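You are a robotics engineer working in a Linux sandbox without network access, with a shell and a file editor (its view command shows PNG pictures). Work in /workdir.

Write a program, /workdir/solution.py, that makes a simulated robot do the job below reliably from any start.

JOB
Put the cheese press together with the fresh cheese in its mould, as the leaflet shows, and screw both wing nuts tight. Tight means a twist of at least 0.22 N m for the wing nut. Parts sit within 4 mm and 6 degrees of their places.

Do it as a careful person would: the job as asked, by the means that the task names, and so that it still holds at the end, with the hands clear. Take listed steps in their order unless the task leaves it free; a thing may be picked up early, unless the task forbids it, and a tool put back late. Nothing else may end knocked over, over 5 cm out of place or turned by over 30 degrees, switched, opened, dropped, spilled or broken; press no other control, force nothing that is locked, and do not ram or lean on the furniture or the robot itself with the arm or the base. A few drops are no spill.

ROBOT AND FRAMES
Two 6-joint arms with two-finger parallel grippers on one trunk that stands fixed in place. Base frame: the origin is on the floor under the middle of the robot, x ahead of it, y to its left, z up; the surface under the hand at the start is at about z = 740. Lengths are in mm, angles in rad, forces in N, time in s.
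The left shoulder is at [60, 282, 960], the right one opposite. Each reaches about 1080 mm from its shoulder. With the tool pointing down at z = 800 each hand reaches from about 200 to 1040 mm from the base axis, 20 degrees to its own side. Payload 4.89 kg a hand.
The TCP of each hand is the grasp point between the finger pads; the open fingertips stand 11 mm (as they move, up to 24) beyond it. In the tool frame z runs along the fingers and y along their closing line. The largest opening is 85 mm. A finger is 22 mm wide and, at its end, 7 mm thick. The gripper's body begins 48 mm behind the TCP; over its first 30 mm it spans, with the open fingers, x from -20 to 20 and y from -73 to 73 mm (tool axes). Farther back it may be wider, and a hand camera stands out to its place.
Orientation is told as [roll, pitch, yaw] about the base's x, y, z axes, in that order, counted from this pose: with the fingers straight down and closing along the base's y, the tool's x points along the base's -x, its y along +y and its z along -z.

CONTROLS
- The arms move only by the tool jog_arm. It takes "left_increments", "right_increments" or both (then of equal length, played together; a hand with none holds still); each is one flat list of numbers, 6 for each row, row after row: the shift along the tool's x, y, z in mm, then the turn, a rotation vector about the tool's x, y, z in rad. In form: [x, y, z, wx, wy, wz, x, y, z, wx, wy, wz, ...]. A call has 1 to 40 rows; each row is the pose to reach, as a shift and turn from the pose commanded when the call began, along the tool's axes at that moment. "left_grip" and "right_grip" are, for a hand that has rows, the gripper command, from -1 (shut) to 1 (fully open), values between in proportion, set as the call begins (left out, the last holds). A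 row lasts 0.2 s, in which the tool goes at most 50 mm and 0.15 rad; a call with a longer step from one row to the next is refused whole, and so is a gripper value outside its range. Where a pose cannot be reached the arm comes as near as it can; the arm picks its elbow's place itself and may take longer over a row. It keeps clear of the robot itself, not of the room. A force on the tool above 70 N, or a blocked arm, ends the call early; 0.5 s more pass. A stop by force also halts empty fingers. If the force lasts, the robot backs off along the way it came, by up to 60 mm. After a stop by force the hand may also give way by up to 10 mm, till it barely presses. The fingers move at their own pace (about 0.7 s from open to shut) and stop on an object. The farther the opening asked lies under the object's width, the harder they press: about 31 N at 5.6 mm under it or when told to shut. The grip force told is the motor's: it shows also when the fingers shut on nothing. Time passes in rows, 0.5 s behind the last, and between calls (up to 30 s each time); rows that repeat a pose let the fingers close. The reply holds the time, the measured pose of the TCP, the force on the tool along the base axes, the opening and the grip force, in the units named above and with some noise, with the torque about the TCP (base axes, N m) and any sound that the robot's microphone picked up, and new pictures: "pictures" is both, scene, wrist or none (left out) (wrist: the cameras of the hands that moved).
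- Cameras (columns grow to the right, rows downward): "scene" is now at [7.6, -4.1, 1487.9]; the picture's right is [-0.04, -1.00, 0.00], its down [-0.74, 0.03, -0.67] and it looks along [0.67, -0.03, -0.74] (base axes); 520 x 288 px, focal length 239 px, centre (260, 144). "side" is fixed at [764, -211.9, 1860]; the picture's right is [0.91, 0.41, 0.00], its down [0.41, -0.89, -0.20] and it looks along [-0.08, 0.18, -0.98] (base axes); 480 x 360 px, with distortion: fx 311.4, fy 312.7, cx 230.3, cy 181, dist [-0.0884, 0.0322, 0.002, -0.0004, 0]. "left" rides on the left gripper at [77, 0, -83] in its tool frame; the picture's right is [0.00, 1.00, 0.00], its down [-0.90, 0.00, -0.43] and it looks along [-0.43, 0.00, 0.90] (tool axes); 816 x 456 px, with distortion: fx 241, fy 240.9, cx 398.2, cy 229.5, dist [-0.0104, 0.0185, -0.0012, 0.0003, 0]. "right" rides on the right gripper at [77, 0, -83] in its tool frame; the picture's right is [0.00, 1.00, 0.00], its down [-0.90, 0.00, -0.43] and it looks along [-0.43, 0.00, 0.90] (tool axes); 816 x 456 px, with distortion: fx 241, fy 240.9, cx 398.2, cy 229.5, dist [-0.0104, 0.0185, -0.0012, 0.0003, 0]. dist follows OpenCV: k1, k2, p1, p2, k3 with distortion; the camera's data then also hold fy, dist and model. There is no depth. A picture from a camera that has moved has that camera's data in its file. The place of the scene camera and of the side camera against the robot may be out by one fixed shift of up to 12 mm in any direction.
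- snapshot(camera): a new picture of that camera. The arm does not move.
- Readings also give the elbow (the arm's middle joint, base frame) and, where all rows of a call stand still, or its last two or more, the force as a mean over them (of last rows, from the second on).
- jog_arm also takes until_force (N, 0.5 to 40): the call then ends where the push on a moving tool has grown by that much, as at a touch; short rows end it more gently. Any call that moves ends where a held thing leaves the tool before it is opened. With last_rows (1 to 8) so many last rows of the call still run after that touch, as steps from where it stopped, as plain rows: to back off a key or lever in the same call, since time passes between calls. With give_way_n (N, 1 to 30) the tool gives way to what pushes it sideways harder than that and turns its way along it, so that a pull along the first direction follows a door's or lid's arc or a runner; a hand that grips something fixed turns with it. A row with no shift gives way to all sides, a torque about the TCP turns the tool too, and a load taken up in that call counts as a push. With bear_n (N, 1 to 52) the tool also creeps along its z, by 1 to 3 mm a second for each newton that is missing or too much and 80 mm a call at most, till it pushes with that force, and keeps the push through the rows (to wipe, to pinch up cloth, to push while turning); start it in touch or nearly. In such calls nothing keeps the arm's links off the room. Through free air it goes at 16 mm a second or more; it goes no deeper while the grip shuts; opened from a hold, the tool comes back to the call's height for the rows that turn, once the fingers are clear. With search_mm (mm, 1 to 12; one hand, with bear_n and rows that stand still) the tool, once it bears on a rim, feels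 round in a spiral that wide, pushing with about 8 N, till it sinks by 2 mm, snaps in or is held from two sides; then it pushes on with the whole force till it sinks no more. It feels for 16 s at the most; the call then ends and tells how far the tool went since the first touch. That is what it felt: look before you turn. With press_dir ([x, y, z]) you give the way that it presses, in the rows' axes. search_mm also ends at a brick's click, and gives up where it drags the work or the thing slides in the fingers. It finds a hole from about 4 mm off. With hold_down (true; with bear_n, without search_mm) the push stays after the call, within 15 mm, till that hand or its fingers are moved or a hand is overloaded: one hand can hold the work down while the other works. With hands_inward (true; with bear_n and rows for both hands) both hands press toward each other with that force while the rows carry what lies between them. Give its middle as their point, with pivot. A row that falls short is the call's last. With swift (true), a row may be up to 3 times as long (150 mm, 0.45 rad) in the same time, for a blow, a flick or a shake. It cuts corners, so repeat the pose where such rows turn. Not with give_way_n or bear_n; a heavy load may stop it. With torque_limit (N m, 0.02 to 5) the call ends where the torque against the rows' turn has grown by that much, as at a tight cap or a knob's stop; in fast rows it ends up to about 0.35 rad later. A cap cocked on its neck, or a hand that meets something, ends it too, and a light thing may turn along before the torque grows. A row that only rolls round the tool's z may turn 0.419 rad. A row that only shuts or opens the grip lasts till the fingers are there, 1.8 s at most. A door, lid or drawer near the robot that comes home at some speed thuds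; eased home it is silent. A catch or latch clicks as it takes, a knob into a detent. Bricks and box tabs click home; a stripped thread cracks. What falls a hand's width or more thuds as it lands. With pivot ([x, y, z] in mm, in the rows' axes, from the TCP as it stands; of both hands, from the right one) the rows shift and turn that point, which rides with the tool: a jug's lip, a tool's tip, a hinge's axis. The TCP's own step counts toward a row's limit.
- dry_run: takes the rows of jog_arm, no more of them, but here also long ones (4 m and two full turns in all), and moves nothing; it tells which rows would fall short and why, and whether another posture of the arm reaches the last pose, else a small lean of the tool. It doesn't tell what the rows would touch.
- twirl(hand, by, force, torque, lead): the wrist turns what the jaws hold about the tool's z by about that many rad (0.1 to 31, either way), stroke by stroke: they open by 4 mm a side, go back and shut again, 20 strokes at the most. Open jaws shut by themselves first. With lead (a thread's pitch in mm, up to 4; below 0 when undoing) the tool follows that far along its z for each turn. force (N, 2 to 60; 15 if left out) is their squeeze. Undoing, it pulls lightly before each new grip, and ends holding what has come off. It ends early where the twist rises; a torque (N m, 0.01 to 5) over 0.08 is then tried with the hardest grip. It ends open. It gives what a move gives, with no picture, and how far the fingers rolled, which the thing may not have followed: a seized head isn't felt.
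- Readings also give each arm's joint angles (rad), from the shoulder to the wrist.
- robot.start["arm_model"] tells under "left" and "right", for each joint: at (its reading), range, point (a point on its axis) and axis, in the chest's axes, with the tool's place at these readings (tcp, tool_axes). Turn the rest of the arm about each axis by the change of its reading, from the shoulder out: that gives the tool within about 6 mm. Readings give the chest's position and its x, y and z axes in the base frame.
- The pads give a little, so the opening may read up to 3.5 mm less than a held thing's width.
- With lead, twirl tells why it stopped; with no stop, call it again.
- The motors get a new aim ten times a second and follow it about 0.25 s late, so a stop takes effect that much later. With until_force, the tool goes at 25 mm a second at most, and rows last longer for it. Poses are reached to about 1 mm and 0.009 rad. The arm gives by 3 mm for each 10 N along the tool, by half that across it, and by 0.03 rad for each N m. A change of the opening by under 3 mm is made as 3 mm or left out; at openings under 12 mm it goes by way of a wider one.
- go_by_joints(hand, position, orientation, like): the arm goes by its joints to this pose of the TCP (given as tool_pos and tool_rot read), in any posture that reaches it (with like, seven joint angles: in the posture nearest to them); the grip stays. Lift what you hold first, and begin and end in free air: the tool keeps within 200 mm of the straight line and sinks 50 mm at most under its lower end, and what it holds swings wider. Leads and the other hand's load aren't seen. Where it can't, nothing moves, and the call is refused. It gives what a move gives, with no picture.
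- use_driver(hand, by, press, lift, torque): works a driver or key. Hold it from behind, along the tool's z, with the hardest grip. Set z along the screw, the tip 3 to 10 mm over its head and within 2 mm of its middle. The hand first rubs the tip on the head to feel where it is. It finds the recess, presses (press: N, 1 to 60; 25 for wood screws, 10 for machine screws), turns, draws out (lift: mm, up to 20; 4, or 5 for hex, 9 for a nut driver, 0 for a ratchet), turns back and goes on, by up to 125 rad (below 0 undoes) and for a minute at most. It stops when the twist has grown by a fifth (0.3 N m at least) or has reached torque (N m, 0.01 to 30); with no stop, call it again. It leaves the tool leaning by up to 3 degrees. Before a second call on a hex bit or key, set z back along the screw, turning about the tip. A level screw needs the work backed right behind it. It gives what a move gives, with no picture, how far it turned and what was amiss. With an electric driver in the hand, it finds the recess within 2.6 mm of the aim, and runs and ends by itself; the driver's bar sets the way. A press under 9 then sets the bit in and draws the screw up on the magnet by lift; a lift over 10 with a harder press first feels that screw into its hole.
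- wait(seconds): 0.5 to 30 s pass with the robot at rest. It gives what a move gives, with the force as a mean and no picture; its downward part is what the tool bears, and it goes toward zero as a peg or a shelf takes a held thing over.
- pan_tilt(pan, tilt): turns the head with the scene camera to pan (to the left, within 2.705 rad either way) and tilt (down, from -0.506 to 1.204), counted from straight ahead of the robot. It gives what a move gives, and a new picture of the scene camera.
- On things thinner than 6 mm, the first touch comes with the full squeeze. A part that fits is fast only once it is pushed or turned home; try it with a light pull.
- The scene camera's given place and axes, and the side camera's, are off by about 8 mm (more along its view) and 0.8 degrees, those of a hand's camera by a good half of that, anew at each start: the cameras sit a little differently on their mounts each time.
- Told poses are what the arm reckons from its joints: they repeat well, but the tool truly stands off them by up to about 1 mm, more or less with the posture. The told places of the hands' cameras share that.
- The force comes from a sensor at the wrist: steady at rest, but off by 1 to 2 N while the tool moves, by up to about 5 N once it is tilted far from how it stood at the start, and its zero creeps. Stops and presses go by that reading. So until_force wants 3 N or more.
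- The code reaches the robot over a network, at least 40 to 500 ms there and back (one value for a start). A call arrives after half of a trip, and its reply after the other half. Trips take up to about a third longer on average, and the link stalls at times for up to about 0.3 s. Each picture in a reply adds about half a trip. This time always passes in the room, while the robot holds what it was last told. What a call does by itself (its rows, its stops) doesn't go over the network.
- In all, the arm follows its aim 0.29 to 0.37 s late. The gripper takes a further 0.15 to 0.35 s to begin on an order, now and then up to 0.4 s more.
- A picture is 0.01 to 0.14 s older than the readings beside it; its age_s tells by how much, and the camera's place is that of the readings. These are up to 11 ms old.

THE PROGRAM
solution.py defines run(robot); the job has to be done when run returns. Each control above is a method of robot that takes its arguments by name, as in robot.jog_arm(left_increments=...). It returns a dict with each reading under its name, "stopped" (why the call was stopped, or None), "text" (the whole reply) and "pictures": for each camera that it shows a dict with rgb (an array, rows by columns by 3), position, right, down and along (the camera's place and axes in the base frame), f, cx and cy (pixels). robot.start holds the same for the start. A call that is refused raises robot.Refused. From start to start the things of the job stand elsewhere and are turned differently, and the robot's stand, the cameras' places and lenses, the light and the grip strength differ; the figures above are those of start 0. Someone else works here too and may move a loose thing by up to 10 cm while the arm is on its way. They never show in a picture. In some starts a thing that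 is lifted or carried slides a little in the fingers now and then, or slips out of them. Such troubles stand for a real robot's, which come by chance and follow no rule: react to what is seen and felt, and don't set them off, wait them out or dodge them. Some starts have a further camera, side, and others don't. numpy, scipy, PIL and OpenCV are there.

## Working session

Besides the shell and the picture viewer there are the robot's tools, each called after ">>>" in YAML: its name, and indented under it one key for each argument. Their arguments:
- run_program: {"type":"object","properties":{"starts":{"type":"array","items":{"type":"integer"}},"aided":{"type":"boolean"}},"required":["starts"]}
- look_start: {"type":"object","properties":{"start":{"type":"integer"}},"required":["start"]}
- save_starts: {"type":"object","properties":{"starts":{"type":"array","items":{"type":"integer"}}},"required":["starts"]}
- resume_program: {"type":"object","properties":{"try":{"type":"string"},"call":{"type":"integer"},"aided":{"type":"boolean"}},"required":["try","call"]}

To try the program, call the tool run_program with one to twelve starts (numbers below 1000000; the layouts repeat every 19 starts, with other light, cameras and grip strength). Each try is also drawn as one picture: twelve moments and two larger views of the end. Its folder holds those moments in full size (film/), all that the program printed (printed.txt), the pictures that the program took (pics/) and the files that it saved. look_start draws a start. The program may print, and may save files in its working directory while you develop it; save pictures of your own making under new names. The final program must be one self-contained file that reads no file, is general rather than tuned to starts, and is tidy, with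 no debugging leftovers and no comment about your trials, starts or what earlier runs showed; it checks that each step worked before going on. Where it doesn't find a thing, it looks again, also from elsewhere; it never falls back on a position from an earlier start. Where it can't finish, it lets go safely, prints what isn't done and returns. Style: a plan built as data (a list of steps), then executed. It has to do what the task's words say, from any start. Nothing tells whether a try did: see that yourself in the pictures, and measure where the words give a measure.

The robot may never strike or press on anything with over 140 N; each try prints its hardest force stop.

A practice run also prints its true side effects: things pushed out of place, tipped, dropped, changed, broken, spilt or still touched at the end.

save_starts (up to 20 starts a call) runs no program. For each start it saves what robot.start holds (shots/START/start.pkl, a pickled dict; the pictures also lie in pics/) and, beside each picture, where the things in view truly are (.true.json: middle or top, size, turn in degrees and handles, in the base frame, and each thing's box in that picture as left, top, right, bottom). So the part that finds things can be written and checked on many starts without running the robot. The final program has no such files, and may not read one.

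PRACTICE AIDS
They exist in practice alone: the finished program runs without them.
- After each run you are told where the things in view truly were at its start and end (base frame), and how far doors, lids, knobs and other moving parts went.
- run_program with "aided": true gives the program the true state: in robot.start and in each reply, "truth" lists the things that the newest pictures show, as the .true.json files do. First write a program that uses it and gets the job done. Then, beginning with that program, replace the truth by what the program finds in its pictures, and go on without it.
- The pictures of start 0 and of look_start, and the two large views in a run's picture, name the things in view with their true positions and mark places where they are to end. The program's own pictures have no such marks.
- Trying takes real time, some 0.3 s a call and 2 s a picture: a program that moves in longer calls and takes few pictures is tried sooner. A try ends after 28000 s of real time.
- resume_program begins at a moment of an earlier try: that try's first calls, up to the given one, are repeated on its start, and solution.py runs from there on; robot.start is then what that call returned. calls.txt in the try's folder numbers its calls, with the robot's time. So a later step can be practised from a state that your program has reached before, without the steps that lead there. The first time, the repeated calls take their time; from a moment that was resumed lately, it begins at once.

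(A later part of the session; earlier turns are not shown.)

```bash
cd /workdir && cat src/f_grip.py src/g_bench.py
```

```text
# ---------------------------------------------------------------- choosing how to take a part and how to set it down

PAD = 11.0  # half the width of a finger
TILTS = (0, 0.2, -0.2, 0.4, -0.35, 0.6)
TILTS_WHEN_LYING = (0, 0.35, -0.35, 0.7, -0.7, 0.87)
TILT_RANGE = (-0.73, 0.9)


@dataclass(frozen=True)
class Grip:
    width: float            # of what lies between the pads
    level: float            # how far over the part's bottom the fingertips stay
    spare: float = 16.0     # the fingers open wider by this much to go round the part,
    slack: float = 9.0      # and by this much to let it go;
    squeeze: float = 10.0   # to hold it they are told to shut by this much,
    give: float = 3.5       # and may then read this much less
    spots: tuple = ((0, 0, 0),)  # where on the part the hand takes it: x, y and its yaw


GRIPS = {
    BASE: Grip(65, 33, spots=((0, 60, PI / 2), (0, -60, PI / 2))),  # across two of its pins
    TRAY: Grip(2.7, 9, spare=18, slack=12, give=1.5, spots=((0, 54.5, 0), (0, -54.5, 0))),
    STRAINER: Grip(77, 8, spare=8, slack=8),
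    MOULD: Grip(68, 44),
    CHEESE: Grip(57, 26, slack=2.5, squeeze=1.7),
    FOLLOWER: Grip(18, 22, slack=8),
    PUSHER: Grip(40, 28),
    BAR: Grip(36, 4, spots=((15, 0, 0),)),
    SPACER: Grip(26, 5),
    SPRING: Grip(19, 20),
    COLLAR: Grip(26, 1.8),
    NUT: Grip(43, 7, spare=13),
}
NUT_END_ON = Grip(24, 1.5, spare=14, squeeze=20, give=12)


def ways_to_grip(kind, lying):
    """Grips, each with the tool's pose in the part's frame."""
    grip = GRIPS[kind]
    if lying:
        rest, tilts = kind.resting(PI / 2), TILTS_WHEN_LYING
        across = replace(grip, level=max(1.5, kind.half[0] - 14))
        ways = [(across, (max(0, 16 - kind.height / 2), 0, yaw)) for yaw in (0, PI)]
        ways += [(NUT_END_ON, (0, 0, yaw)) for yaw in (PI / 2, -PI / 2) if kind is NUT]
    else:
        rest, tilts = Pose(vec(0, 0, 0)), TILTS
        ways = [(grip, spot) for spot in grip.spots]
    for (grip, (x, y, yaw)), tilt in itertools.product(ways, tilts):
        R = tool_axes(yaw, tilt)
        tips = vec(x, y, grip.level + PAD * abs(math.sin(tilt))) - heading(yaw) * 8 * math.sin(tilt)
        yield grip, rest.inv @ Pose(tips - R[:, 2] * fingertip(grip.width), R)


def lies(pose):
    return pose.lean > 1.0


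def alike(kind, pose, any_turn=False):
    """The poses that the part could as well be said to have, each with its y axis level."""
    if pose.lean > 0.08:
        R, turns = turn(UP * math.atan2(*pose.R[1::-1, 2])) @ turn((0, pose.lean, 0)), (0,) if lies(pose) else (0, PI)
    elif kind.symmetry and not any_turn:
        R, turns = turn(UP * pose.yaw), np.arange(0, 2 * PI - 0.01, kind.symmetry)
    else:
        R, turns = np.eye(3), np.arange(24) * PI / 12
    centred = Pose(pose(kind.middle), R)
    return [centred @ flat_pose(*-kind.middle, angle) for angle in turns]


@dataclass
class Move:
    """How a hand takes a thing to a goal."""
    hand: Hand
    grip: Grip
    tool: Pose  # in the thing's frame
    pick: np.ndarray
    place: np.ndarray
    goal: Pose
    merit: float


def merits(hand, stances, opening, without, needed=2.0, headroom=50.0, sweep=0.0):
    """How good each stance is: its room, also on the way down to it and while rolling on by `sweep`, less its awkwardness.

    It has to be within reach up to `headroom` higher."""
    low, high = (-0.01, 0.01) if sweep else TILT_RANGE
    room = np.where((low < stances[:, 4]) & (stances[:, 4] < high), 30.0, -1.0)
    shifts = [(rise, 0) for rise in (0, headroom, 18, 45, 75, 110, 150)] + [(-8, -roll) for roll in np.arange(0, sweep, 0.26)]
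    for rise, roll in shifts:
        fine = room > needed
        if fine.any():
            gap = hand.clearance(stances[fine] + (0, 0, rise, roll, 0), opening, without, table=rise > 0)
            room[fine] = np.minimum(room[fine], np.where((gap == BEYOND_REACH) & (rise > headroom), 20, gap))
    joints = arm_posture(hand.side, stances)[0]
    to_limit = np.minimum(joints - JOINT_RANGE[:, 0], JOINT_RANGE[:, 1] - joints).min(1)
    return np.where(room > needed, 8 * to_limit.clip(0, 0.6) - 100 / room.clip(1) - 10 * np.abs(stances[:, 4]), -np.inf)


def best_move(hands, thing, goal, needed, **demands):
    """The roomiest way for one of the hands to take the thing to the goal, or None."""
    kind, world, moves = thing.kind, hands[0].world, []
    starts, ends = alike(kind, thing.pose), alike(kind, goal, any_turn=kind is NUT)
    for hand, (grip, tool) in itertools.product(hands, ways_to_grip(kind, lies(thing.pose))):
        if abs((ends[0] @ tool).R[2, 1]) > 0.1:
            continue
        picks, places = (np.array([stance_of(pose @ tool) for pose in poses]) for poses in (starts, ends))
        at_pick = merits(hand, picks, grip.width + grip.spare, [thing, *world.under(thing.pose, kind)], needed)
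        if np.isfinite(at_pick).any():
            at_place = merits(hand, places, grip.width + grip.slack, [thing, *world.under(goal, kind)], needed, **demands)
            merit = at_pick[:, None] + at_place - 0.5 * np.abs(wrap(picks[:, None, 3] - places[:, 3])) - 6 * (grip is NUT_END_ON)
            i, j = np.unravel_index(merit.argmax(), merit.shape)
            moves.append(Move(hand, grip, tool, picks[i], places[j], goal, merit[i, j]))
    return max((move for move in moves if np.isfinite(move.merit)), key=lambda move: move.merit, default=None)


def free_spots(hands, thing):
    """Places on the mat with room for the thing and a hand over it, the nearest first and none too close to another."""
    world = hands[0].world
    spots = world.table(plan_grid(MAT_HALF - thing.kind.radius - 10, 20.0)).reshape(-1, 3)
    room = np.min([gaps(spots + UP * z, thing.kind.radius, world.blocks([thing], table=False)) for z in (5, 60, 120)], 0)
    spots, room = spots[room > 22], room[room > 22]
    overs = [np.c_[spots + UP * 80, np.full((len(spots), 2), (yaw, 0))] for yaw in (0, PI / 2, -PI / 2)]
    usable = np.any([hand.clearance(over, without=[thing]) > 15 for hand in hands for over in overs], 0)
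    cost = np.where(usable, np.linalg.norm(spots - thing.centre, axis=1) - 2 * room, np.inf)
    while np.isfinite(cost).any():
        spot = spots[cost.argmin()]
        cost[np.linalg.norm(spots - spot, axis=1) < 55] = np.inf
        yield spot


def plan_move(hands, thing, seat, needed, detours=2, **demands):
    """The move to the seat; if there is none, the first of some moves by way of free spots that lead there."""
    direct = None if lies(thing.pose) else best_move(hands, thing, seat, needed, **demands)
    if direct or not detours:
        return direct
    spots = list(itertools.islice(free_spots(hands, thing), 25 if detours > 1 else 3))
    stops = [(Pose(spot), 0) for spot in spots]
    if lies(thing.pose) and detours > 1:
        rest = thing.kind.resting(PI / 2)
        stops[4:4] = [(flat_pose(*spot, yaw) @ rest, 1) for spot in spots[:6] for yaw in (PI, PI / 2, -PI / 2, 0)]
    for goal, more in stops:
        move = best_move(hands, thing, goal, needed)
        if move:
            was, thing.pose = thing.pose, tool_pose(move.place) @ move.tool.inv
            onward = plan_move(hands, thing, seat, needed, more, **demands)
            thing.pose = was
            if onward:
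                return move
    return None


def stance_for(goal, kind, hold, planned):
    """The stance near the planned one that brings a part with this hold upright to the goal."""
    if lies(goal):
        return planned
    yaw = (tool_pose(planned) @ hold).yaw
    if kind in (TRAY, BAR):
        yaw += wrap(goal.yaw - yaw, kind.symmetry)
    _, _, _, yaw, tilt = stance_of(flat_pose(*goal.p, yaw) @ hold.inv)
    return vec(*(goal.p - tool_axes(yaw, tilt) @ hold.p), planned[3] + wrap(yaw - planned[3]), tilt)


# ---------------------------------------------------------------- looking round and handling parts

INVENTORY = ((BASE, 1), (TRAY, 1), (MOULD, 1), (CHEESE, 1), (BAR, 1), (BOARD, 1), (STRAINER, 1), (FOLLOWER, 1),
             (PUSHER, 1), (NUT, 2), (SPACER, 2), (SPRING, 2), (COLLAR, 2))
SURVEY = ((20, 370, 1060, 0, 0.2), (-40, 230, 1060, 90, 0), (-40, 230, 1060, 0, 0), (-40, 230, 1060, -90, 0),
          (-40, 230, 1060, -160, 0), (-60, 200, 1100, -30, 0.45), (60, 20, 1060, 0, 0.2))  # of the left hand, on the table
STILL_THERE = 0.3  # the least match that confirms a thing where it is expected


class Bench:
    """Both hands, and what they know of the table."""

    def __init__(self, robot):
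        self.robot, self.world = robot, World()
        self.hands = left, right = [Hand(robot, side, self.world) for side in HANDS]
        left.other, right.other = right, left
        self.base_stood = None
        self.lost = []  # kinds that have to be found again, each with where it was last

    # looking

    def survey(self):
        """Looks the table over with both hands' cameras and finds all that is on it."""
        world = self.world
        world.table = self.sight_table()
        for hand in self.hands:
            hand.go(vec(*hand.q[:2], max(hand.q[2], 1060), *hand.q[3:]))
        views = []
        for hand in self.hands:
            hand.other.park()
            own = []
            for x, y, z, yaw, tilt in SURVEY:
                places = [world.table((x - pull / 2, (y + pull * np.sign(235 - y)) * hand.outward, 0)) for pull in (0, 40, 80, 120)]
                stances = np.array([(*place[:2], z, rad(yaw) * hand.outward, tilt) for place in places])
                for q in stances[hand.clearance(stances) > 12][:1]:
                    hand.travel(q)
                    own.append(hand.look())
            hand.camera.balance(own, world.table)
            hand.camera.calibrate(own)
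            views += own
        world.table = fit_table(views, world.table)
        world.things.append(find_leaflet(views, world.table)[0])
        for kind, count in INVENTORY:
            found = detect(kind, views, world, count)
            if kind is BASE:
                found = found or [self.hunt(BASE, world.table.p)]
                found = [Thing(part, found[0].pose, fitted=True) for part in (BASE, SHAFTS, ROD_ENDS)]
                world.surveyed, self.base_stood = True, found[0].pose
            world.things += found
            self.lost += [(kind, world.table.p, False)] * (count - len(found)) * (kind is not BOARD)

    def sight_table(self):
        views = [View(picture) for picture in self.robot.start["pictures"].values()]
        for pan in (0.0, 0.5, -0.5, 0.0):
            table = find_table(views)
            if table:
                return table
            views.append(View(self.robot.pan_tilt(pan=pan, tilt=0.8)["pictures"]["scene"]))
        raise Trouble("the table is not in view")

    def look_round(self, point, count=3):
        """Views of a spot on the table from several sides, by the hand that gets there best."""
        stances = np.array([(*(point + heading(yaw) * ahead)[:2], TABLE_Z + height, yaw, 0) for yaw in np.arange(12) * PI / 6
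                            for ahead in (-10, -100) for height in (170, 240, 320)])
        clear = [hand.clearance(stances, FULL_OPENING) > 12 for hand in self.hands]
        hand, usable = max(zip(self.hands, clear), key=lambda pair: pair[1].sum() + 8 * (pair[0].q[2] < 1120))
        hand.other.park()
        eyes = stances[:, :3] + tool_axes(*stances[:, 3:].T) @ hand.camera.mount.p
        views = []
        while len(views) < count and usable.any():
            apart = np.min([np.linalg.norm(eyes - view.pose.p, axis=1) for view in views] + [np.full(len(eyes), 130.0)], 0)
            merit = apart - 0.5 * np.linalg.norm(eyes - point, axis=1) - 4 * np.abs(wrap(stances[:, 3] - hand.q[3]))
            best = np.where(usable, merit, -np.inf).argmax()
            usable[best] = False
            hand.travel(stances[best], TABLE_Z + 150)
            if hand.opening < FULL_OPENING:
                hand.set_opening(FULL_OPENING)
            views.append(hand.look())
        return views

    def hunt(self, kind, near, tipped=False):
        """Looks for a thing round where it was last, and from there on over the whole table."""
        spots = [self.world.table((x, y, 0)) for x, y in ((-120, -400), (-120, -200), (-110, 0), (-110, 200), (-110, 400),
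                                                          (110, 20), (110, 210), (110, 400))]
        for spot in [vec(*near[:2], TABLE_Z), *sorted(spots, key=lambda spot: np.linalg.norm(spot - near))]:
            views = self.look_round(spot)
            known = World(self.world.table, [thing for thing in self.world.things if not (thing.fitted and kind is BASE)])
            for thing in detect(kind, views, known, tipped=tipped, near=spot) if views else ():
                return thing
        raise Hopeless(f"the {kind.name} is nowhere to be seen")

    def find_lost(self):
        world = self.world
        while self.lost:
            world.surveyed = self.lost[0][0] is not BASE
            thing = self.hunt(*self.lost[0])
            world.surveyed = True
            if thing.kind is BASE:
                base = world.the(BASE)
                world.place(base, flat_pose(*thing.pose.p, base.pose.yaw + wrap(thing.pose.yaw - base.pose.yaw, PI)))
            else:
                world.things.append(thing)
            del self.lost[0]

    def lose(self, thing, why, tipped=False):
        """Gives up on the present try; a loose thing then has to be found anew."""
        if not thing.fitted:
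            self.world.things = self.world.besides(thing)
        if not thing.fitted or thing.kind is BASE:
            self.lost.append((thing.kind, thing.centre, tipped))
        raise Trouble(f"the {thing.kind.name} {why}")

    def beside(self, hand, hover, bearings, count):
        """Up to `count` stances to look from, a little over and to the side of `hover`, with a clear way to it."""
        load = hand.thing and (hand.thing, hand.hold)
        needed = min(8, hand.clearance(hover, load=load)[0] - 1)
        places = [hover + vec(*heading(hover[3] + rad(bearing))[:2] * 65, 22, 0, 0) for bearing in bearings]
        places = [q for q in places if hand.clearance(np.linspace(q, hover, 8), load=load).min() > needed]
        return places[:count] or [hover]

    def approach(self, hand, hover, bearings=(0, 60, -60, 100, -100, 180), count=1):
        """Brings the hand to `hover`; returns views from beside it and from there."""
        first, *more = self.beside(hand, hover, bearings, count)
        hand.travel(first)
        views = [hand.look()]
        for way in [(hover, q) for q in more] + [(hover,)]:
            hand.go(*map(hand.near, way), rest=1, step=24)
            views.append(hand.look())
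        return views

    def refit(self, thing, views, reach=5.0, perched=False):
        """Fits a known thing to new views. Returns it as seen, and its match in each view that can show it."""
        others = self.world.besides(thing, *self.world.every(ROD_ENDS))
        seen, _ = settle(thing, views, others, reach, perched)
        return seen, [quality for quality in (match(seen, [view], others) for view in views) if quality is not None]

    def locate_press(self, views):
        """Brings the place of the base up to date. Returns whether it was seen."""
        base = self.world.the(BASE)
        for reach in (4.0, 14.0):
            seen, qualities = self.refit(base, views, reach)
            if max(qualities, default=0) > 0.55:
                break
        if max(qualities, default=0) > STILL_THERE:
            self.world.place(base, seen.pose)
        return max(qualities, default=0) > STILL_THERE

    # handling

    def grip(self, thing, move):
        """Looks at the thing closely and closes the fingers on it."""
        hand, kind, grip = move.hand, thing.kind, move.grip
        hand.other.park()
        top = max(thing.pose(solid.corners)[:, 2].max() for solid in kind.solids)
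        rise = top + 30 - tool_pose(move.pick)(UP * fingertip(grip.width))[2]
        hand.set_opening(grip.width + grip.spare)
        views = self.approach(hand, raised(move.pick, rise))
        if thing.fitted:
            self.locate_press(views)
        seen, qualities = self.refit(thing, views, 9.0 if lies(thing.pose) else 5.0)
        if min(qualities, default=0) < STILL_THERE:
            self.lose(thing, "is no longer where it was seen", lies(thing.pose))
        self.world.place(thing, seen.pose)
        picks = [hand.near(stance_of(pose @ move.tool)) for pose in alike(kind, thing.pose)]
        pick = min(picks, key=lambda q: abs(q[3] - hand.q[3]))
        if np.abs((pick - hand.near(move.pick)) * (1, 1, 1, 40, 40)).max() > 12:
            raise Trouble(f"the {kind.name} lies otherwise than it seemed")
        hand.go(raised(pick, rise - 12), rest=1)
        if hand.move(pick, step=5, rest=1, until_force=6):
            self.lose(thing, "is not free to be gripped", lies(thing.pose))
        if not hand.close(grip):
            self.lose(thing, f"was not between the fingers ({hand.width:.0f} mm)", True)

    def take(self, thing, move):
        hand, kind = move.hand, thing.kind
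        self.grip(thing, move)
        hold = hand.measured.inv @ thing.pose
        hand.gripped = hand.hold = hold.moved(vec(0, move.tool.inv(kind.middle)[1] - hold(kind.middle)[1], 0))
        hand.thing, hand.grip, self.world.things = thing, move.grip, self.world.besides(thing)
        hand.go(raised(hand.q, 4), raised(hand.q, kind.height + 15 if thing.fitted else 30), step=9)
        thing.fitted = False

    def slide(self, thing, move, shift, force):
        """Pushes a thing along on what it stands on."""
        hand = move.hand
        self.grip(thing, move)
        before = hand.measured.p
        hand.move(hand.q + np.r_[shift[:2], 0, 0, 0], step=np.clip(np.linalg.norm(shift) / 8, 0.6, 3), rest=2, until_force=force)
        self.world.place(thing, thing.pose.moved((hand.measured.p - before) * (1, 1, 0)))
        hand.release(move.grip, 45)

    def lower(self, hand, q, entry, touch=True):
        """Feels the held part down to the stance q; it may meet a rim `entry` mm higher. Returns how far it fell short."""
        heights = np.r_[np.arange(entry + 3, entry - 4, -1.2), np.arange(entry - 4, 4, -4.0), np.arange(4, -4, -1.2)]
        heights = np.unique(np.r_[heights, 0])[::-1]
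        heights = heights[(heights < hand.q[2] - q[2]) & ((heights >= 0) | touch)]
        if len(heights):
            hand.move(*(raised(q, height) for height in heights), until_force=4)
        return hand.measured.p[2] - q[2]

    def let_go(self, hand, rise):
        thing = hand.thing
        thing.pose = hand.measured @ hand.hold
        hand.thing = None
        self.world.things.append(thing)
        hand.release(hand.grip, rise)

    def set_down(self, hand, goal, planned):
        """Puts the held part on a free spot of the table."""
        thing = hand.thing
        hand.travel(raised(planned, 30))
        hand.look()
        q = hand.near(stance_for(goal, thing.kind, hand.hold, planned))
        hand.go(raised(q, 10), rest=1, step=10)
        self.lower(hand, q, 7)
        self.let_go(hand, thing.kind.height + 25)
        if not lies(goal):
            thing.pose = flat_pose(*thing.pose.p[:2], goal.p[2], thing.pose.yaw)

    def put_aside(self, hand):
        """Finds a free spot for whatever the hand holds, as it holds it."""
        thing, grip = hand.thing, hand.grip
        thing.pose = hand.measured @ hand.hold
        for spot in free_spots([hand], thing):
            goals = [flat_pose(*spot, yaw) @ thing.kind.resting(pitch) for pitch in (0, PI / 2, -PI / 2) for yaw in np.arange(12) * PI / 6]
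            tools = [goal @ hand.hold.inv for goal in goals]
            stances = np.array([stance_of(tool) for tool in tools])
            merit = merits(hand, stances, grip.width + grip.slack, ()) - 100 * np.abs([tool.R[2, 1] for tool in tools])
            merit[:12] += 20
            if merit.max() > -50:
                return self.set_down(hand, goals[merit.argmax()], stances[merit.argmax()])
        raise Trouble(f"no room to put the {thing.kind.name} down")

    def back_off(self, dropped):
        """Brings the hands, empty, into free air after a step went wrong."""
        for hand in self.hands:
            if hand.thing and dropped:
                self.lost.append((hand.thing.kind, (hand.measured @ hand.hold).p, True))
                hand.thing = None
            if not hand.thing and hand.opening < hand.width - 0.5:
                hand.set_opening(hand.width + 12)
            if hand.q[2] < TABLE_Z + 310:
                load = hand.thing and (hand.thing, hand.hold)
                ups = np.array([raised(hand.q, rise) for rise in range(30, 200, 15)])
                hand.go(ups[(hand.clearance(ups, load=load) > 15).argmax()], step=12)
            if hand.thing:
                self.put_aside(hand)
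```

```bash
cd /workdir && cat src/h_job.py; cat dev/hook.py dev/x2.py dev/mk.sh dev/R.py dev/s6.py dev/L.py
```

```text
# ---------------------------------------------------------------- the steps of the job

STACK = {TRAY: 0.045, STRAINER: 0.06, MOULD: 0.05, CHEESE: 0.17, FOLLOWER: 0.1, PUSHER: 0.09}  # and how far each may seem to lean
HALF_TURN = 3.14
RUN_DOWN = 7  # half turns from where the thread takes a nut to just over the collar
TIGHT = 0.3   # N m, with a margin over the 0.22 that are asked for


@dataclass(frozen=True)
class Step:
    text: str
    action: callable
    kind: Kind = None    # the part,
    guide: Kind = None   # what it is lined up with,
    height: float = 0.0  # and how far over that one's underside its seat is
    entry: float = 0.0   # how far over its seat the part may first touch something
    rod: float = 0.0     # how far along the base the seat is
    fall: float = 0.0    # how far over its seat the fingers have to let it go

    def seat(self, world):
        guide = world.the(self.guide).pose
        return flat_pose(*guide((self.rod, 0, self.height)), guide.yaw)

    def goal(self, world):
        return self.seat(world).moved(UP * self.fall)

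    @property
    def hover(self):
        """How far over its goal the part waits while the hand takes aim."""
        return self.entry - self.fall + 24


def draw_near(bench, step):
    """Slides the base a little, if no hand could turn a nut on one of its rods where it stands."""
    world, base = bench.world, bench.world.the(BASE)
    grip, tool = next(ways_to_grip(NUT, False))
    press = [thing for thing in world.things if thing.fitted]
    balls = BASE.balls()

    def workable(pose):
        overs = [np.array([stance_of(nut @ tool) for nut in alike(NUT, Pose(pose((rod, 0, THREAD_TOP))), True)]) for rod in RODS]
        return all(any(np.isfinite(merits(hand, over, grip.width + grip.spare, press, 7.0, sweep=PI)).any() for hand in bench.hands)
                   for over in overs)

    if workable(base.pose):
        return
    move = best_move(bench.hands, base, base.pose, 7.0)
    for distance, bearing in itertools.product((22, 32, 42), np.arange(24) * PI / 12) if move else ():
        goal = bench.base_stood.moved(distance * heading(bearing))
        shift = goal.p - base.pose.p
        if (gaps(goal(balls[:, :3]), balls[:, 3], world.blocks(press, table=False)).min() > 4
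                and move.hand.clearance(move.pick + np.r_[shift[:2], 0, 0, 0], move.grip.width, press, table=False)[0] > 7
                and all(workable(goal.moved(heading(bearing + side) * -6)) for side in (-1, 1)) and workable(goal)):
            bench.slide(base, move, shift, 25)
            bench.locate_press([move.hand.look()])
            if workable(base.pose):
                return
            break
    raise Trouble("a rod is out of reach")


def fetch(bench, step, **demands):
    """Gets a part into a hand that can bring it to its seat, by way of free spots where that is needed."""
    world = bench.world
    for _ in range(4):
        goal = step.goal(world)
        loose = [thing for thing in world.every(step.kind) if not thing.fitted]
        thing = min(loose, key=lambda thing: np.linalg.norm(thing.centre - goal.p) - 1000 * (not lies(thing.pose)))
        moves = (plan_move(bench.hands, thing, goal, needed, headroom=step.hover + 6, **demands) for needed in (7.0, 2.0))
        move = next(filter(None, moves), None)
        if not move:
            raise Trouble(f"neither hand can bring the {step.kind.name} to its place")
        bench.take(thing, move)
        if move.goal is goal:
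            return move
        bench.set_down(move.hand, move.goal, move.place)
    raise Trouble(f"the {step.kind.name} won't stand where it can be taken")


def line_up(bench, step, move):
    """Looks at the seat and at the held part, and brings the part just over where it enters. Returns the stance to reach."""
    hand, world = move.hand, bench.world
    views = bench.approach(hand, raised(move.place, step.hover), (80, -80, 40, -40, 0, 130, -130), 2)
    base_seen, guide = bench.locate_press(views), world.the(step.guide)
    seen, qualities = bench.refit(guide, views, 3.0)
    if max(qualities, default=0) < STILL_THERE / 2:
        bench.lose(guide if base_seen else world.the(BASE), "can't be made out")
    world.place(guide, seen.pose)
    q = hand.near(stance_for(step.goal(world), step.kind, hand.hold, move.place))
    for height in (8, 4):
        hand.go(raised(q, step.entry - step.fall + height), rest=2, step=10)
    return q


def insert(bench, step, move):
    """Lowers the held part into its seat, feeling round for the way in if it meets a rim."""
    hand, entry = move.hand, step.entry - step.fall
    for _ in range(3):
        q = line_up(bench, step, move)
        short = bench.lower(hand, q, entry, touch=not step.fall)
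        if short > 3 and step.kind is not CHEESE:
            hand.jog([hand.aim] * 2, bear_n=5, search_mm=3.5, press_dir=[float(v) for v in -hand.aim.R[2]])
            short = bench.lower(hand, vec(*hand.q[:2], *q[2:]), entry, touch=not step.fall)
        if short < 3:
            return
        hand.go(raised(hand.q, entry - short + 20), step=8)
    raise Trouble(f"the {step.kind.name} won't go into its seat")


def confirm(bench, step, hand, thing):
    """Looks whether the part that was let go lies in its seat. Returns how far it is off the middle of its place."""
    world, hover = bench.world, hand.q
    thing.pose, thing.fitted = flat_pose(*thing.pose.p[:2], step.seat(world).p[2], thing.pose.yaw), True
    hand.set_opening(FULL_OPENING)
    views = [hand.look()]
    for q in bench.beside(hand, hover, (0, 100, -100, 50, -50, 180), 3):
        hand.go(hover, q, rest=1)
        views.append(hand.look())
        bench.locate_press(views)
        seen, qualities = bench.refit(thing, views, 3.0 if step.rod else 7.0, perched=True)
        if sum(quality > STILL_THERE for quality in qualities) > 1:
            break
    if max(qualities, default=0) < STILL_THERE / 2:
        thing.fitted = False
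        bench.lose(thing, "is not to be seen in its seat", True)
    off = seen.centre - step.kind.middle - vec(*world.the(BASE).pose((step.rod, 0, 0))[:2], step.seat(world).p[2])
    if step.kind in STACK and (off[2] > 2.5 + 2 * (step.kind is CHEESE) or seen.pose.lean > STACK[step.kind]):
        thing.pose, thing.fitted = seen.pose, False
        raise Trouble(f"the {step.kind.name} has not gone home")
    thing.pose = flat_pose(*(seen.centre - step.kind.middle), seen.pose.yaw)
    return off * (1, 1, 0)


def fit_part(bench, step):
    world, move = bench.world, fetch(bench, step)
    hand, thing = move.hand, move.hand.thing
    insert(bench, step, move)
    bench.let_go(hand, max(step.hover, step.kind.height - move.grip.level + 25))
    off = confirm(bench, step, hand, thing)
    for _ in range(2):
        if step.kind not in STACK or np.linalg.norm(off) < 2.4:
            break
        pushed, shift = thing, -off
        if step.kind is CHEESE:  # it is out of the fingers' reach, so the mould has to push it
            pushed = world.the(MOULD)
            shift = world.the(BASE).pose.p - pushed.pose.p - 1.4 * unit(off)
        move = best_move(bench.hands, pushed, pushed.pose, 2.0)
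        if move:
            bench.slide(pushed, move, shift, 4)
            off = confirm(bench, step, move.hand, thing)


def take_new_grip(hand):
    """Lets go of a nut on its rod, turns back by half a turn and grips it again."""
    grip = GRIPS[NUT]
    hand.set_opening(grip.width + grip.spare)
    hand.roll(-HALF_TURN)
    if not hand.close(grip):
        raise Trouble(f"the wing nut was not between the fingers ({hand.width:.0f} mm)")


def turn_nut(hand, nut, by, pace, limit):
    """Turns the gripped nut on, down its thread. Returns whether the twist stopped it."""
    before = hand.measured
    stopped = hand.roll(by, pace, PITCH * by / (2 * PI), torque_limit=limit)
    turned = by + wrap(stance_of(before)[3] - stance_of(hand.measured)[3] - by)
    nut.pose = flat_pose(*nut.pose.p - UP * PITCH * turned / (2 * PI), nut.pose.yaw - turned)
    return bool(stopped)


def start_nut(bench, step):
    """Sets a nut on a rod, turns it till the thread holds it, and runs it down to just over the collar."""
    world = bench.world
    if any(nut.fitted and np.linalg.norm(nut.pose.p - step.seat(world).p) < 40 for nut in world.every(NUT)):
        return
    move = fetch(bench, step, sweep=PI)
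    hand, nut = move.hand, move.hand.thing
    insert(bench, step, move)
    for _ in range(5):
        hand.roll(HALF_TURN, 0.2, bear_n=4)
        low = hand.measured.p[2]
        if hand.move(raised(hand.q, 6), step=0.8, until_force=3.5) and hand.measured.p[2] < low + 2.5:
            break
        hand.move(vec(*hand.q[:2], low, *hand.q[3:]), step=1.5, until_force=4)
        hand.thing = None
        take_new_grip(hand)
        hand.thing = nut
    else:
        raise Trouble("the thread does not take the wing nut")
    nut.pose, nut.fitted, hand.thing = flat_pose(*step.seat(world).p, (hand.measured @ hand.hold).yaw), True, None
    world.things.append(nut)
    for _ in range(RUN_DOWN):
        take_new_grip(hand)
        if turn_nut(hand, nut, HALF_TURN, 0.25, 0.12):
            break
    hand.release(move.grip, 45)


def twist_home(bench, nut, strokes):
    """Turns a nut on slowly, by so many half turns at most. Returns the twist that it then takes."""
    move = best_move(bench.hands, nut, nut.pose, 2.0, sweep=PI)
    if not move:
        raise Trouble("neither hand can turn the wing nut")
    hand, last = move.hand, wound(move.hand.side, move.place)[3] - HALF_TURN
    bench.grip(nut, replace(move, pick=vec(*move.pick[:3], last + (move.pick[3] - last) % PI, 0)))
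    twist, to_go = 0.0, strokes * HALF_TURN
    zero = bench.robot.wait(seconds=0.5)[f"{hand.side}_torque"][2]
    while twist < TIGHT and to_go > 0:
        if hand.q[3] < last + 0.03:
            take_new_grip(hand)
        by = min(0.6 if twist < 0.1 else 0.1, hand.q[3] - last)
        turn_nut(hand, nut, by, 0.04 if twist < 0.1 else 0.01, max(TIGHT - twist, 0.05) + 0.02)
        twist, to_go = hand.read("torque")[2] - zero, to_go - by
    hand.release(move.grip, 45)
    return twist


def tighten(bench, step):
    """Turns the nuts by turns, so that the bar stays level, till each in a row has taken the full twist."""
    nuts, tight = bench.world.every(NUT), 0
    for nut in (nuts[::-1] * 6):
        twist = twist_home(bench, nut, 3)
        print(f"  a wing nut takes {twist:.2f} N m")
        tight = (tight + 1) * (twist >= TIGHT)
        if tight == 3:
            return
    raise Hopeless("the wing nuts do not come tight")


PLAN = [
    Step("see that the base stands within reach", draw_near),
    Step("set the whey tray between the pins of the base", fit_part, TRAY, BASE, 31, 10),
    Step("set the strainer into the tray", fit_part, STRAINER, TRAY, 4, 16),
    Step("stand the mould in the strainer", fit_part, MOULD, STRAINER, 5, 13),
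    Step("put the cheese into the mould", fit_part, CHEESE, MOULD, 0, 64, fall=40),
    Step("lay the follower on the cheese", fit_part, FOLLOWER, MOULD, 42, 22),
    Step("set the pusher block over the follower's knob", fit_part, PUSHER, FOLLOWER, 10, 24),
    Step("slide the bar down both rods", fit_part, BAR, ROD_ENDS, 138, 99),
    *(Step("slide a spacer onto a rod", fit_part, SPACER, ROD_ENDS, 156, 81, rod, fall=18) for rod in RODS),
    *(Step("slide a spring onto a rod", fit_part, SPRING, ROD_ENDS, 170, 67, rod) for rod in RODS),
    *(Step("slide a collar onto a rod", fit_part, COLLAR, ROD_ENDS, 208, 29, rod) for rod in RODS),
    *(Step("screw a wing nut down a rod", start_nut, NUT, ROD_ENDS, THREAD_TOP, ROD_TOP - THREAD_TOP, rod) for rod in RODS),
    Step("tighten both wing nuts", tighten),
]


def carry_out(bench, step, tries=6):
    """Does a step, and tries again after what went wrong has been put right. Returns whether it is done."""
    trouble = None
    for attempt in range(tries + 1):
        try:
            if trouble:
                bench.back_off(isinstance(trouble, Dropped))
            if isinstance(trouble, Hopeless):
                break
            if attempt < tries:
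                bench.find_lost()
                step.action(bench, step)
                return True
        except (Trouble, bench.robot.Refused) as new:
            print(f"  trouble: {new}")
            trouble = new
    return False


def run(robot):
    bench = Bench(robot)
    bench.survey()
    for number, step in enumerate(PLAN):
        print(f"{number + 1}. {step.text}")
        if not carry_out(bench, step):
            print("Not done: " + "; ".join(left.text for left in PLAN[number:]) + ".")
            break
    else:
        print("The press is put together and both wing nuts are tight.")
    for hand in sorted(bench.hands, key=lambda hand: hand.q[2]):
        hand.park()


# ======== development only
import pickle, builtins, traceback, time as _time
np.set_printoptions(precision=1,suppress=True,linewidth=200)
_S=dict(t=0,truth=[],n=0,looks=[],bench=None)
def log(*a): open("log.txt","a").write(f"[{_S['t']:.0f}|{_S['n']}] "+" ".join(map(str,a))+"\n")
def print(*a):
    log(*a)
    if not str(a[0])[0].isdigit(): builtins.print(f"[{_S['t']:.0f}]",*a)
_NAMES={'cheese press base':BASE,'whey tray':TRAY,'mould strainer':STRAINER,'cheese mould':MOULD,'fresh cheese':CHEESE,'press follower':FOLLOWER,'pusher block':PUSHER,'press bar':BAR,'spring spacer':SPACER,'press spring':SPRING,'brass collar':COLLAR,'wing nut':NUT}
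def _err(t):
    k=BASE if t.kind is ROD_ENDS else t.kind
    c=[x for x in _S['truth'] if _NAMES.get(x['name']) is k]
    if not c: return ''
    x=min(c,key=lambda x:np.linalg.norm(t.centre-x['centre'])); e=t.centre-x['centre']
    if k is BASE: e[2]=t.pose.p[2]-740
    return f"err {e} tilt {math.degrees(t.pose.lean):.1f}/{x['tilt']}"+(f" dyaw {math.degrees(wrap(t.pose.yaw-rad(x['yaw']),PI/2)):.1f}" if k.symmetry else '')
class _Robot:
    def __init__(s,r): s.r=r; s.start=r.start; s.Refused=r.Refused
    def __getattr__(s,name):
        def f(**k):
            r=getattr(s.r,name)(**k); _S['n']+=1; _S['t']=r.get('time_s',_S['t'])
            if r.get('truth') and r.get('pictures'): _S['truth']=r['truth']
            if name!='snapshot':
                side='left' if 'left_increments' in k or k.get('hand')=='left' else 'right'; F=vec(*r[side+'_force'])
                odd=[l for l in r['text'].split('\n') if 'joints allow' not in l and not l.startswith(('left_','right_','time_s','chest','head','stopped'))]
                if r['stopped'] and 'as much as was asked' not in r['stopped'] or name!='jog_arm' or np.linalg.norm(F)>9 or odd or {'bear_n','torque_limit'}&set(k):
                    log('   >',name,{a:b for a,b in k.items() if 'incr' not in a and a!='press_dir'},'pos',vec(*r[side+'_tool_pos']),'F',F,'T',[round(x,3) for x in r[side+'_torque']],'w',r[side+'_gripper_width'],r['stopped'] or '',' '.join(odd)[:300])
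            return r
        return f
def _wrap(owner,name,after):
    g=globals(); old=getattr(owner,name) if owner else g[name]
    def new(*a,**k):
        r=old(*a,**k); after(r,*a,**k); return r
    setattr(owner,name,new) if owner else g.__setitem__(name,new)
def _P(p): return None if p is None else (p.p,p.R)
def _after_look(v,h):
    _S['looks'].append(dict(n=_S['n'],side=h.side,w=h.width,truth=_S['truth'],table=_P(h.world.table),things=[(t.kind.name,_P(t.pose),t.fitted) for t in h.world.things],held=h.thing and (h.thing.kind.name,_P(h.gripped),_P(h.hold))))
    if h.thing:
        m=h.thing.kind.middle; l=v.load; v.load=None; q=match(l,[v]); v.load=l
        log('  held',h.thing.kind.name,'shift',h.hold(m)-h.gripped(m),'turn',np.degrees(rotvec(h.hold.R@h.gripped.R.T)),f'q {q or 0:.2f}',_err(l),'w',h.width)
_wrap(Hand,'look',_after_look)
_wrap(Bench,'refit',lambda r,b,t,*a,**k:log('  refit',t.kind.name,'shift',r[0].centre-t.centre,'q',[round(float(x),2) for x in r[1]],_err(r[0])))
_wrap(Bench,'lower',lambda r,b,h,q,*a,**k:log(f'  lower short {r:.1f} F',vec(*h.read('force')),'off',h.measured.p-q[:3],'stop' if h.reading['stopped'] else ''))
_wrap(Bench,'grip',lambda r,b,t,m:log('  gripped',t.kind.name,m.hand.side,'w',m.hand.width,'f',m.hand.read('grip_force'),'at',m.hand.q,'place',m.place,f'merit {m.merit:.0f}'))
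_wrap(Bench,'hunt',lambda r,b,*a:log('  hunted',r.kind.name,r.centre,_err(r)))
_wrap(Bench,'survey',lambda r,b:(_S.update(bench=b),log('surveyed',b.world.table.p,[k.name for k,*_ in b.lost],[(h.camera.correction.p,h.camera.gains) for h in b.hands])))
def _after_confirm(r,b,step,h,t):
    B=b.world.the(BASE).pose; log('  seated',t.kind.name,'off',r,'z',round(t.pose.p[2]-B.p[2],1),f'yaw {math.degrees(wrap(t.pose.yaw-B.yaw,PI/2)):.1f}' if t.kind.symmetry else '')
_wrap(None,'confirm',_after_confirm)
_run=run
def run(robot):
    t0=_time.time()
    try: _run(_Robot(robot))
    except Exception: builtins.print(traceback.format_exc()); log(traceback.format_exc())
    b=_S['bench']; log('real',round(_time.time()-t0),'cpu',round(_time.process_time()))
    pickle.dump(dict(looks=_S['looks'],cams=b and {h.side:(_P(h.camera.mount),_P(h.camera.correction),h.camera.gains) for h in b.hands}),open('looks.pkl','wb'))

def _nutstate(r,hand,nut,by,*a):
    tr=hand.robot.snapshot(camera=hand.side).get('truth',[]) if by>3 or r or hand.read('torque')[2]>.08 else []
    log(f'  turned {by:.2f} z {nut.pose.p[2]:.1f} T',hand.read('torque')[2],'F',vec(*hand.read('force')),'w',hand.width,'stop' if r else '',[(t['name'][-4:],t['centre'],t['yaw'],t['tilt']) for t in tr if t['name'] in('wing nut','cheese press base','press bar') and t['centre'][2]>800])
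_wrap(None,'turn_nut',_nutstate)
#!/bin/bash
cd /workdir; cat src/[a-z]_*.py "$@" > solution.py; python -m py_compile solution.py
from L import *
import json
from PIL import Image
KN={k.name:k for k in list(NAMES.values())+[BOARD,LEAFLET,SHAFTS,ROD_ENDS]}
class Run:
    def __init__(s,name):
        s.d=glob.glob(f'/workdir/runs/{name}')[0]; D=pickle.load(open(s.d+'/looks.pkl','rb')); s.looks={l['n']:l for l in D['looks']}; s.cams={}
        for h,(m,c,g) in D['cams'].items():
            cam=HandCamera.__new__(HandCamera); cam.mount=Pose(*m); cam.correction=Pose(*c); cam.gains=g; s.cams[h]=cam
        s.files=sorted((f[:-4] for f in glob.glob(s.d+'/pics/*.png') if not f.split('/')[-1].startswith('000_')),key=lambda f:int(f.split('/')[-1].split('_')[0])); s.file=dict(zip(s.looks,s.files)); s.nl=len(s.looks)
    def view(s,n):
        l=s.looks[n]; f=s.file[n]; p=json.load(open(f+'.json')); p['rgb']=np.array(Image.open(f+'.png').convert('RGB'))
        v=s.cams[l['side']].view(p,l['w']); v.n=n; v.side=l['side']; v.truth=l['truth']; v.things=[Thing(KN[k],Pose(*P),fit) for k,P,fit in l['things']]; v.table=Pose(*l['table'])
        v.held=l['held'] and (KN[l['held'][0]],Pose(*l['held'][1]),Pose(*l['held'][2]))
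        if v.held: v.load=Thing(v.held[0],v.tool@v.held[2])
        return v
def draw(v,things,scale=1.5,box=None):
    im=v.rgb[:,:,::-1]; x0,y0,x1,y1=box or (0,0,816,456); im=cv2.resize(im[y0:y1,x0:x1],None,fx=scale,fy=scale,interpolation=cv2.INTER_CUBIC); load=v.load
    for t in things:
        v.load=None if t is load else load
        o=Outline(t,v,[x for x in v.things if x.kind is not t.kind and x.kind is not ROD_ENDS] if t is not load else (),4)
        for p,r in zip(o.pixels,o.rim):
            q=(p-(x0,y0)+.5)*scale-.5; cv2.circle(im,(int(q[0]*8),int(q[1]*8)),8,(0,255,0) if r else (255,0,255),-1,cv2.LINE_AA,3)
    v.load=load; cv2.putText(im,str(v.n),(4,16),0,.55,(0,255,255),1); return im
from R import *
class Rb: pass
import tr
def rebuild(name,n):
    r=Run(name); v=r.view(n); rb=Rb(); rb.start=tr.start(int(name.split('start')[1])%19); b=Bench(rb); W=b.world; W.table=v.table; W.surveyed=True; W.things=v.things
    for h in b.hands:
        places = np.array([(x, y * h.outward, 1130, 0, 0) for x in (360, 420) for y in range(430, 229, -50)], float); h.home=places[h.clearance(places).clip(max=30).argmax()]; h.q=h.home
    return r,v,b
if __name__=='__main__':
    r,v,b=rebuild('022_start39',148); W=b.world; h=b.hands[0]; t=W.the(FOLLOWER); h.q=vec(811.9,224.1,785.2,.785,0); h.opening=8
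    h.hold=tool_pose(h.q).inv@t.pose; h.thing=t; W.things=W.besides(t); h.q=raised(h.q,30)
    hover=raised(vec(565.6,-24,864.9,.785,0),46); first=b.beside(h,hover,(80,-80,40,-40,0,130,-130),2); print(first,h.clearance([h.q,first[0],hover],load=(t,h.hold)))
    for z in range(0,300,25): print(z,h.clearance([raised(h.q,z),raised(first[0],z)],load=(t,h.hold)))
    print(len(h.find_way(first[0],830)))
"""load the program's sources and the collected data"""
import sys,glob,pickle,time; sys.path.insert(0,'/workdir/dev')
for _f in sorted(glob.glob('/workdir/src/[a-z]_*.py')): exec(compile(open(_f).read(),_f,'exec'))
from mont import mont
np.set_printoptions(precision=2,suppress=True,linewidth=170)
NAMES={'cheese press base':BASE,'whey tray':TRAY,'mould strainer':STRAINER,'cheese mould':MOULD,'fresh cheese':CHEESE,'press follower':FOLLOWER,'pusher block':PUSHER,'press bar':BAR,'spring spacer':SPACER,'press spring':SPRING,'brass collar':COLLAR,'wing nut':NUT}
SETS={int(f.split('start')[1].split('/')[0]):f for f in sorted(glob.glob('/workdir/runs/0[12][09]_start*/data.pkl'))}
def told_tool(st,h): return Pose(vec(*st[h+'_tool_pos']),Rotation.from_euler('xyz',st[h+'_tool_rot']).as_matrix()@TOOL_DOWN)
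def load(n,cal=True):
    D=pickle.load(open(SETS[n],'rb')); st=D['start']
    cams={h:HandCamera(st['pictures'][h],told_tool(st,h)) for h in HANDS}
    V=[]
    for s in D['shots']:
        v=cams[s['side']].view(s['pic'],s['w']); v.tag=s['tag']; v.side=s['side']; v.truth=s['truth']; v.q=s['q']; V.append(v)
    if cal:
        C=pickle.load(open('/workdir/dev/cals.pkl','rb'))
        T=find_table([View(p) for p in st['pictures'].values()]); st['table']=T
        for h in HANDS: cams[h].correction=Pose(*C[n,h]); cams[h].balance([v for v in V if v.side==h and v.tag=='survey'],T)
    return st,cams,V
def tpose(t):
    k=NAMES[t['name']]; P=flat_pose(*t['centre'][:2],t['foot_top_z'][0] if k is CHEESE else 740,rad(t['yaw']))
    if k is NUT and t['tilt']>45: R=P.R@turn((PI/2,0,0)); P=Pose(vec(*t['centre'])-R@k.middle,R)
    if k is NUT: P=P@flat_pose(0,0,0,PI/2)
    return k,P
def crop(v,p,half,size,img=None):
    c=v.project(p); r=half*241/np.linalg.norm(v.pose.p-p); s=size/(2*r)
    M=np.array([[s,0,size/2-s*c[0]],[0,s,size/2-s*c[1]]])
    return cv2.warpAffine((v.rgb if img is None else img)[:,:,::-1],M,(size,size),flags=cv2.INTER_CUBIC),M
def own(v):
    c=[t for t in v.truth if NAMES[t['name']].name==v.tag]
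    return min(c,key=lambda t:np.linalg.norm(vec(*t['centre'])[:2]-v.q[:2])) if c else None
def overlay(v,t,size=200,half=None,others=()):
    im,M=crop(v,t.centre,half or t.kind.radius*1.2+12,size); o=Outline(t,v,others)
    for p,a,r in zip(o.pixels,o.across,o.rim):
        q=M@np.r_[p,1]; cv2.circle(im,(int(q[0]*8),int(q[1]*8)),6,(0,255,0) if r else (255,0,255),-1,cv2.LINE_AA,3)
    return im
def things_of(v): return [Thing(*tpose(t)) for t in v.truth]
```

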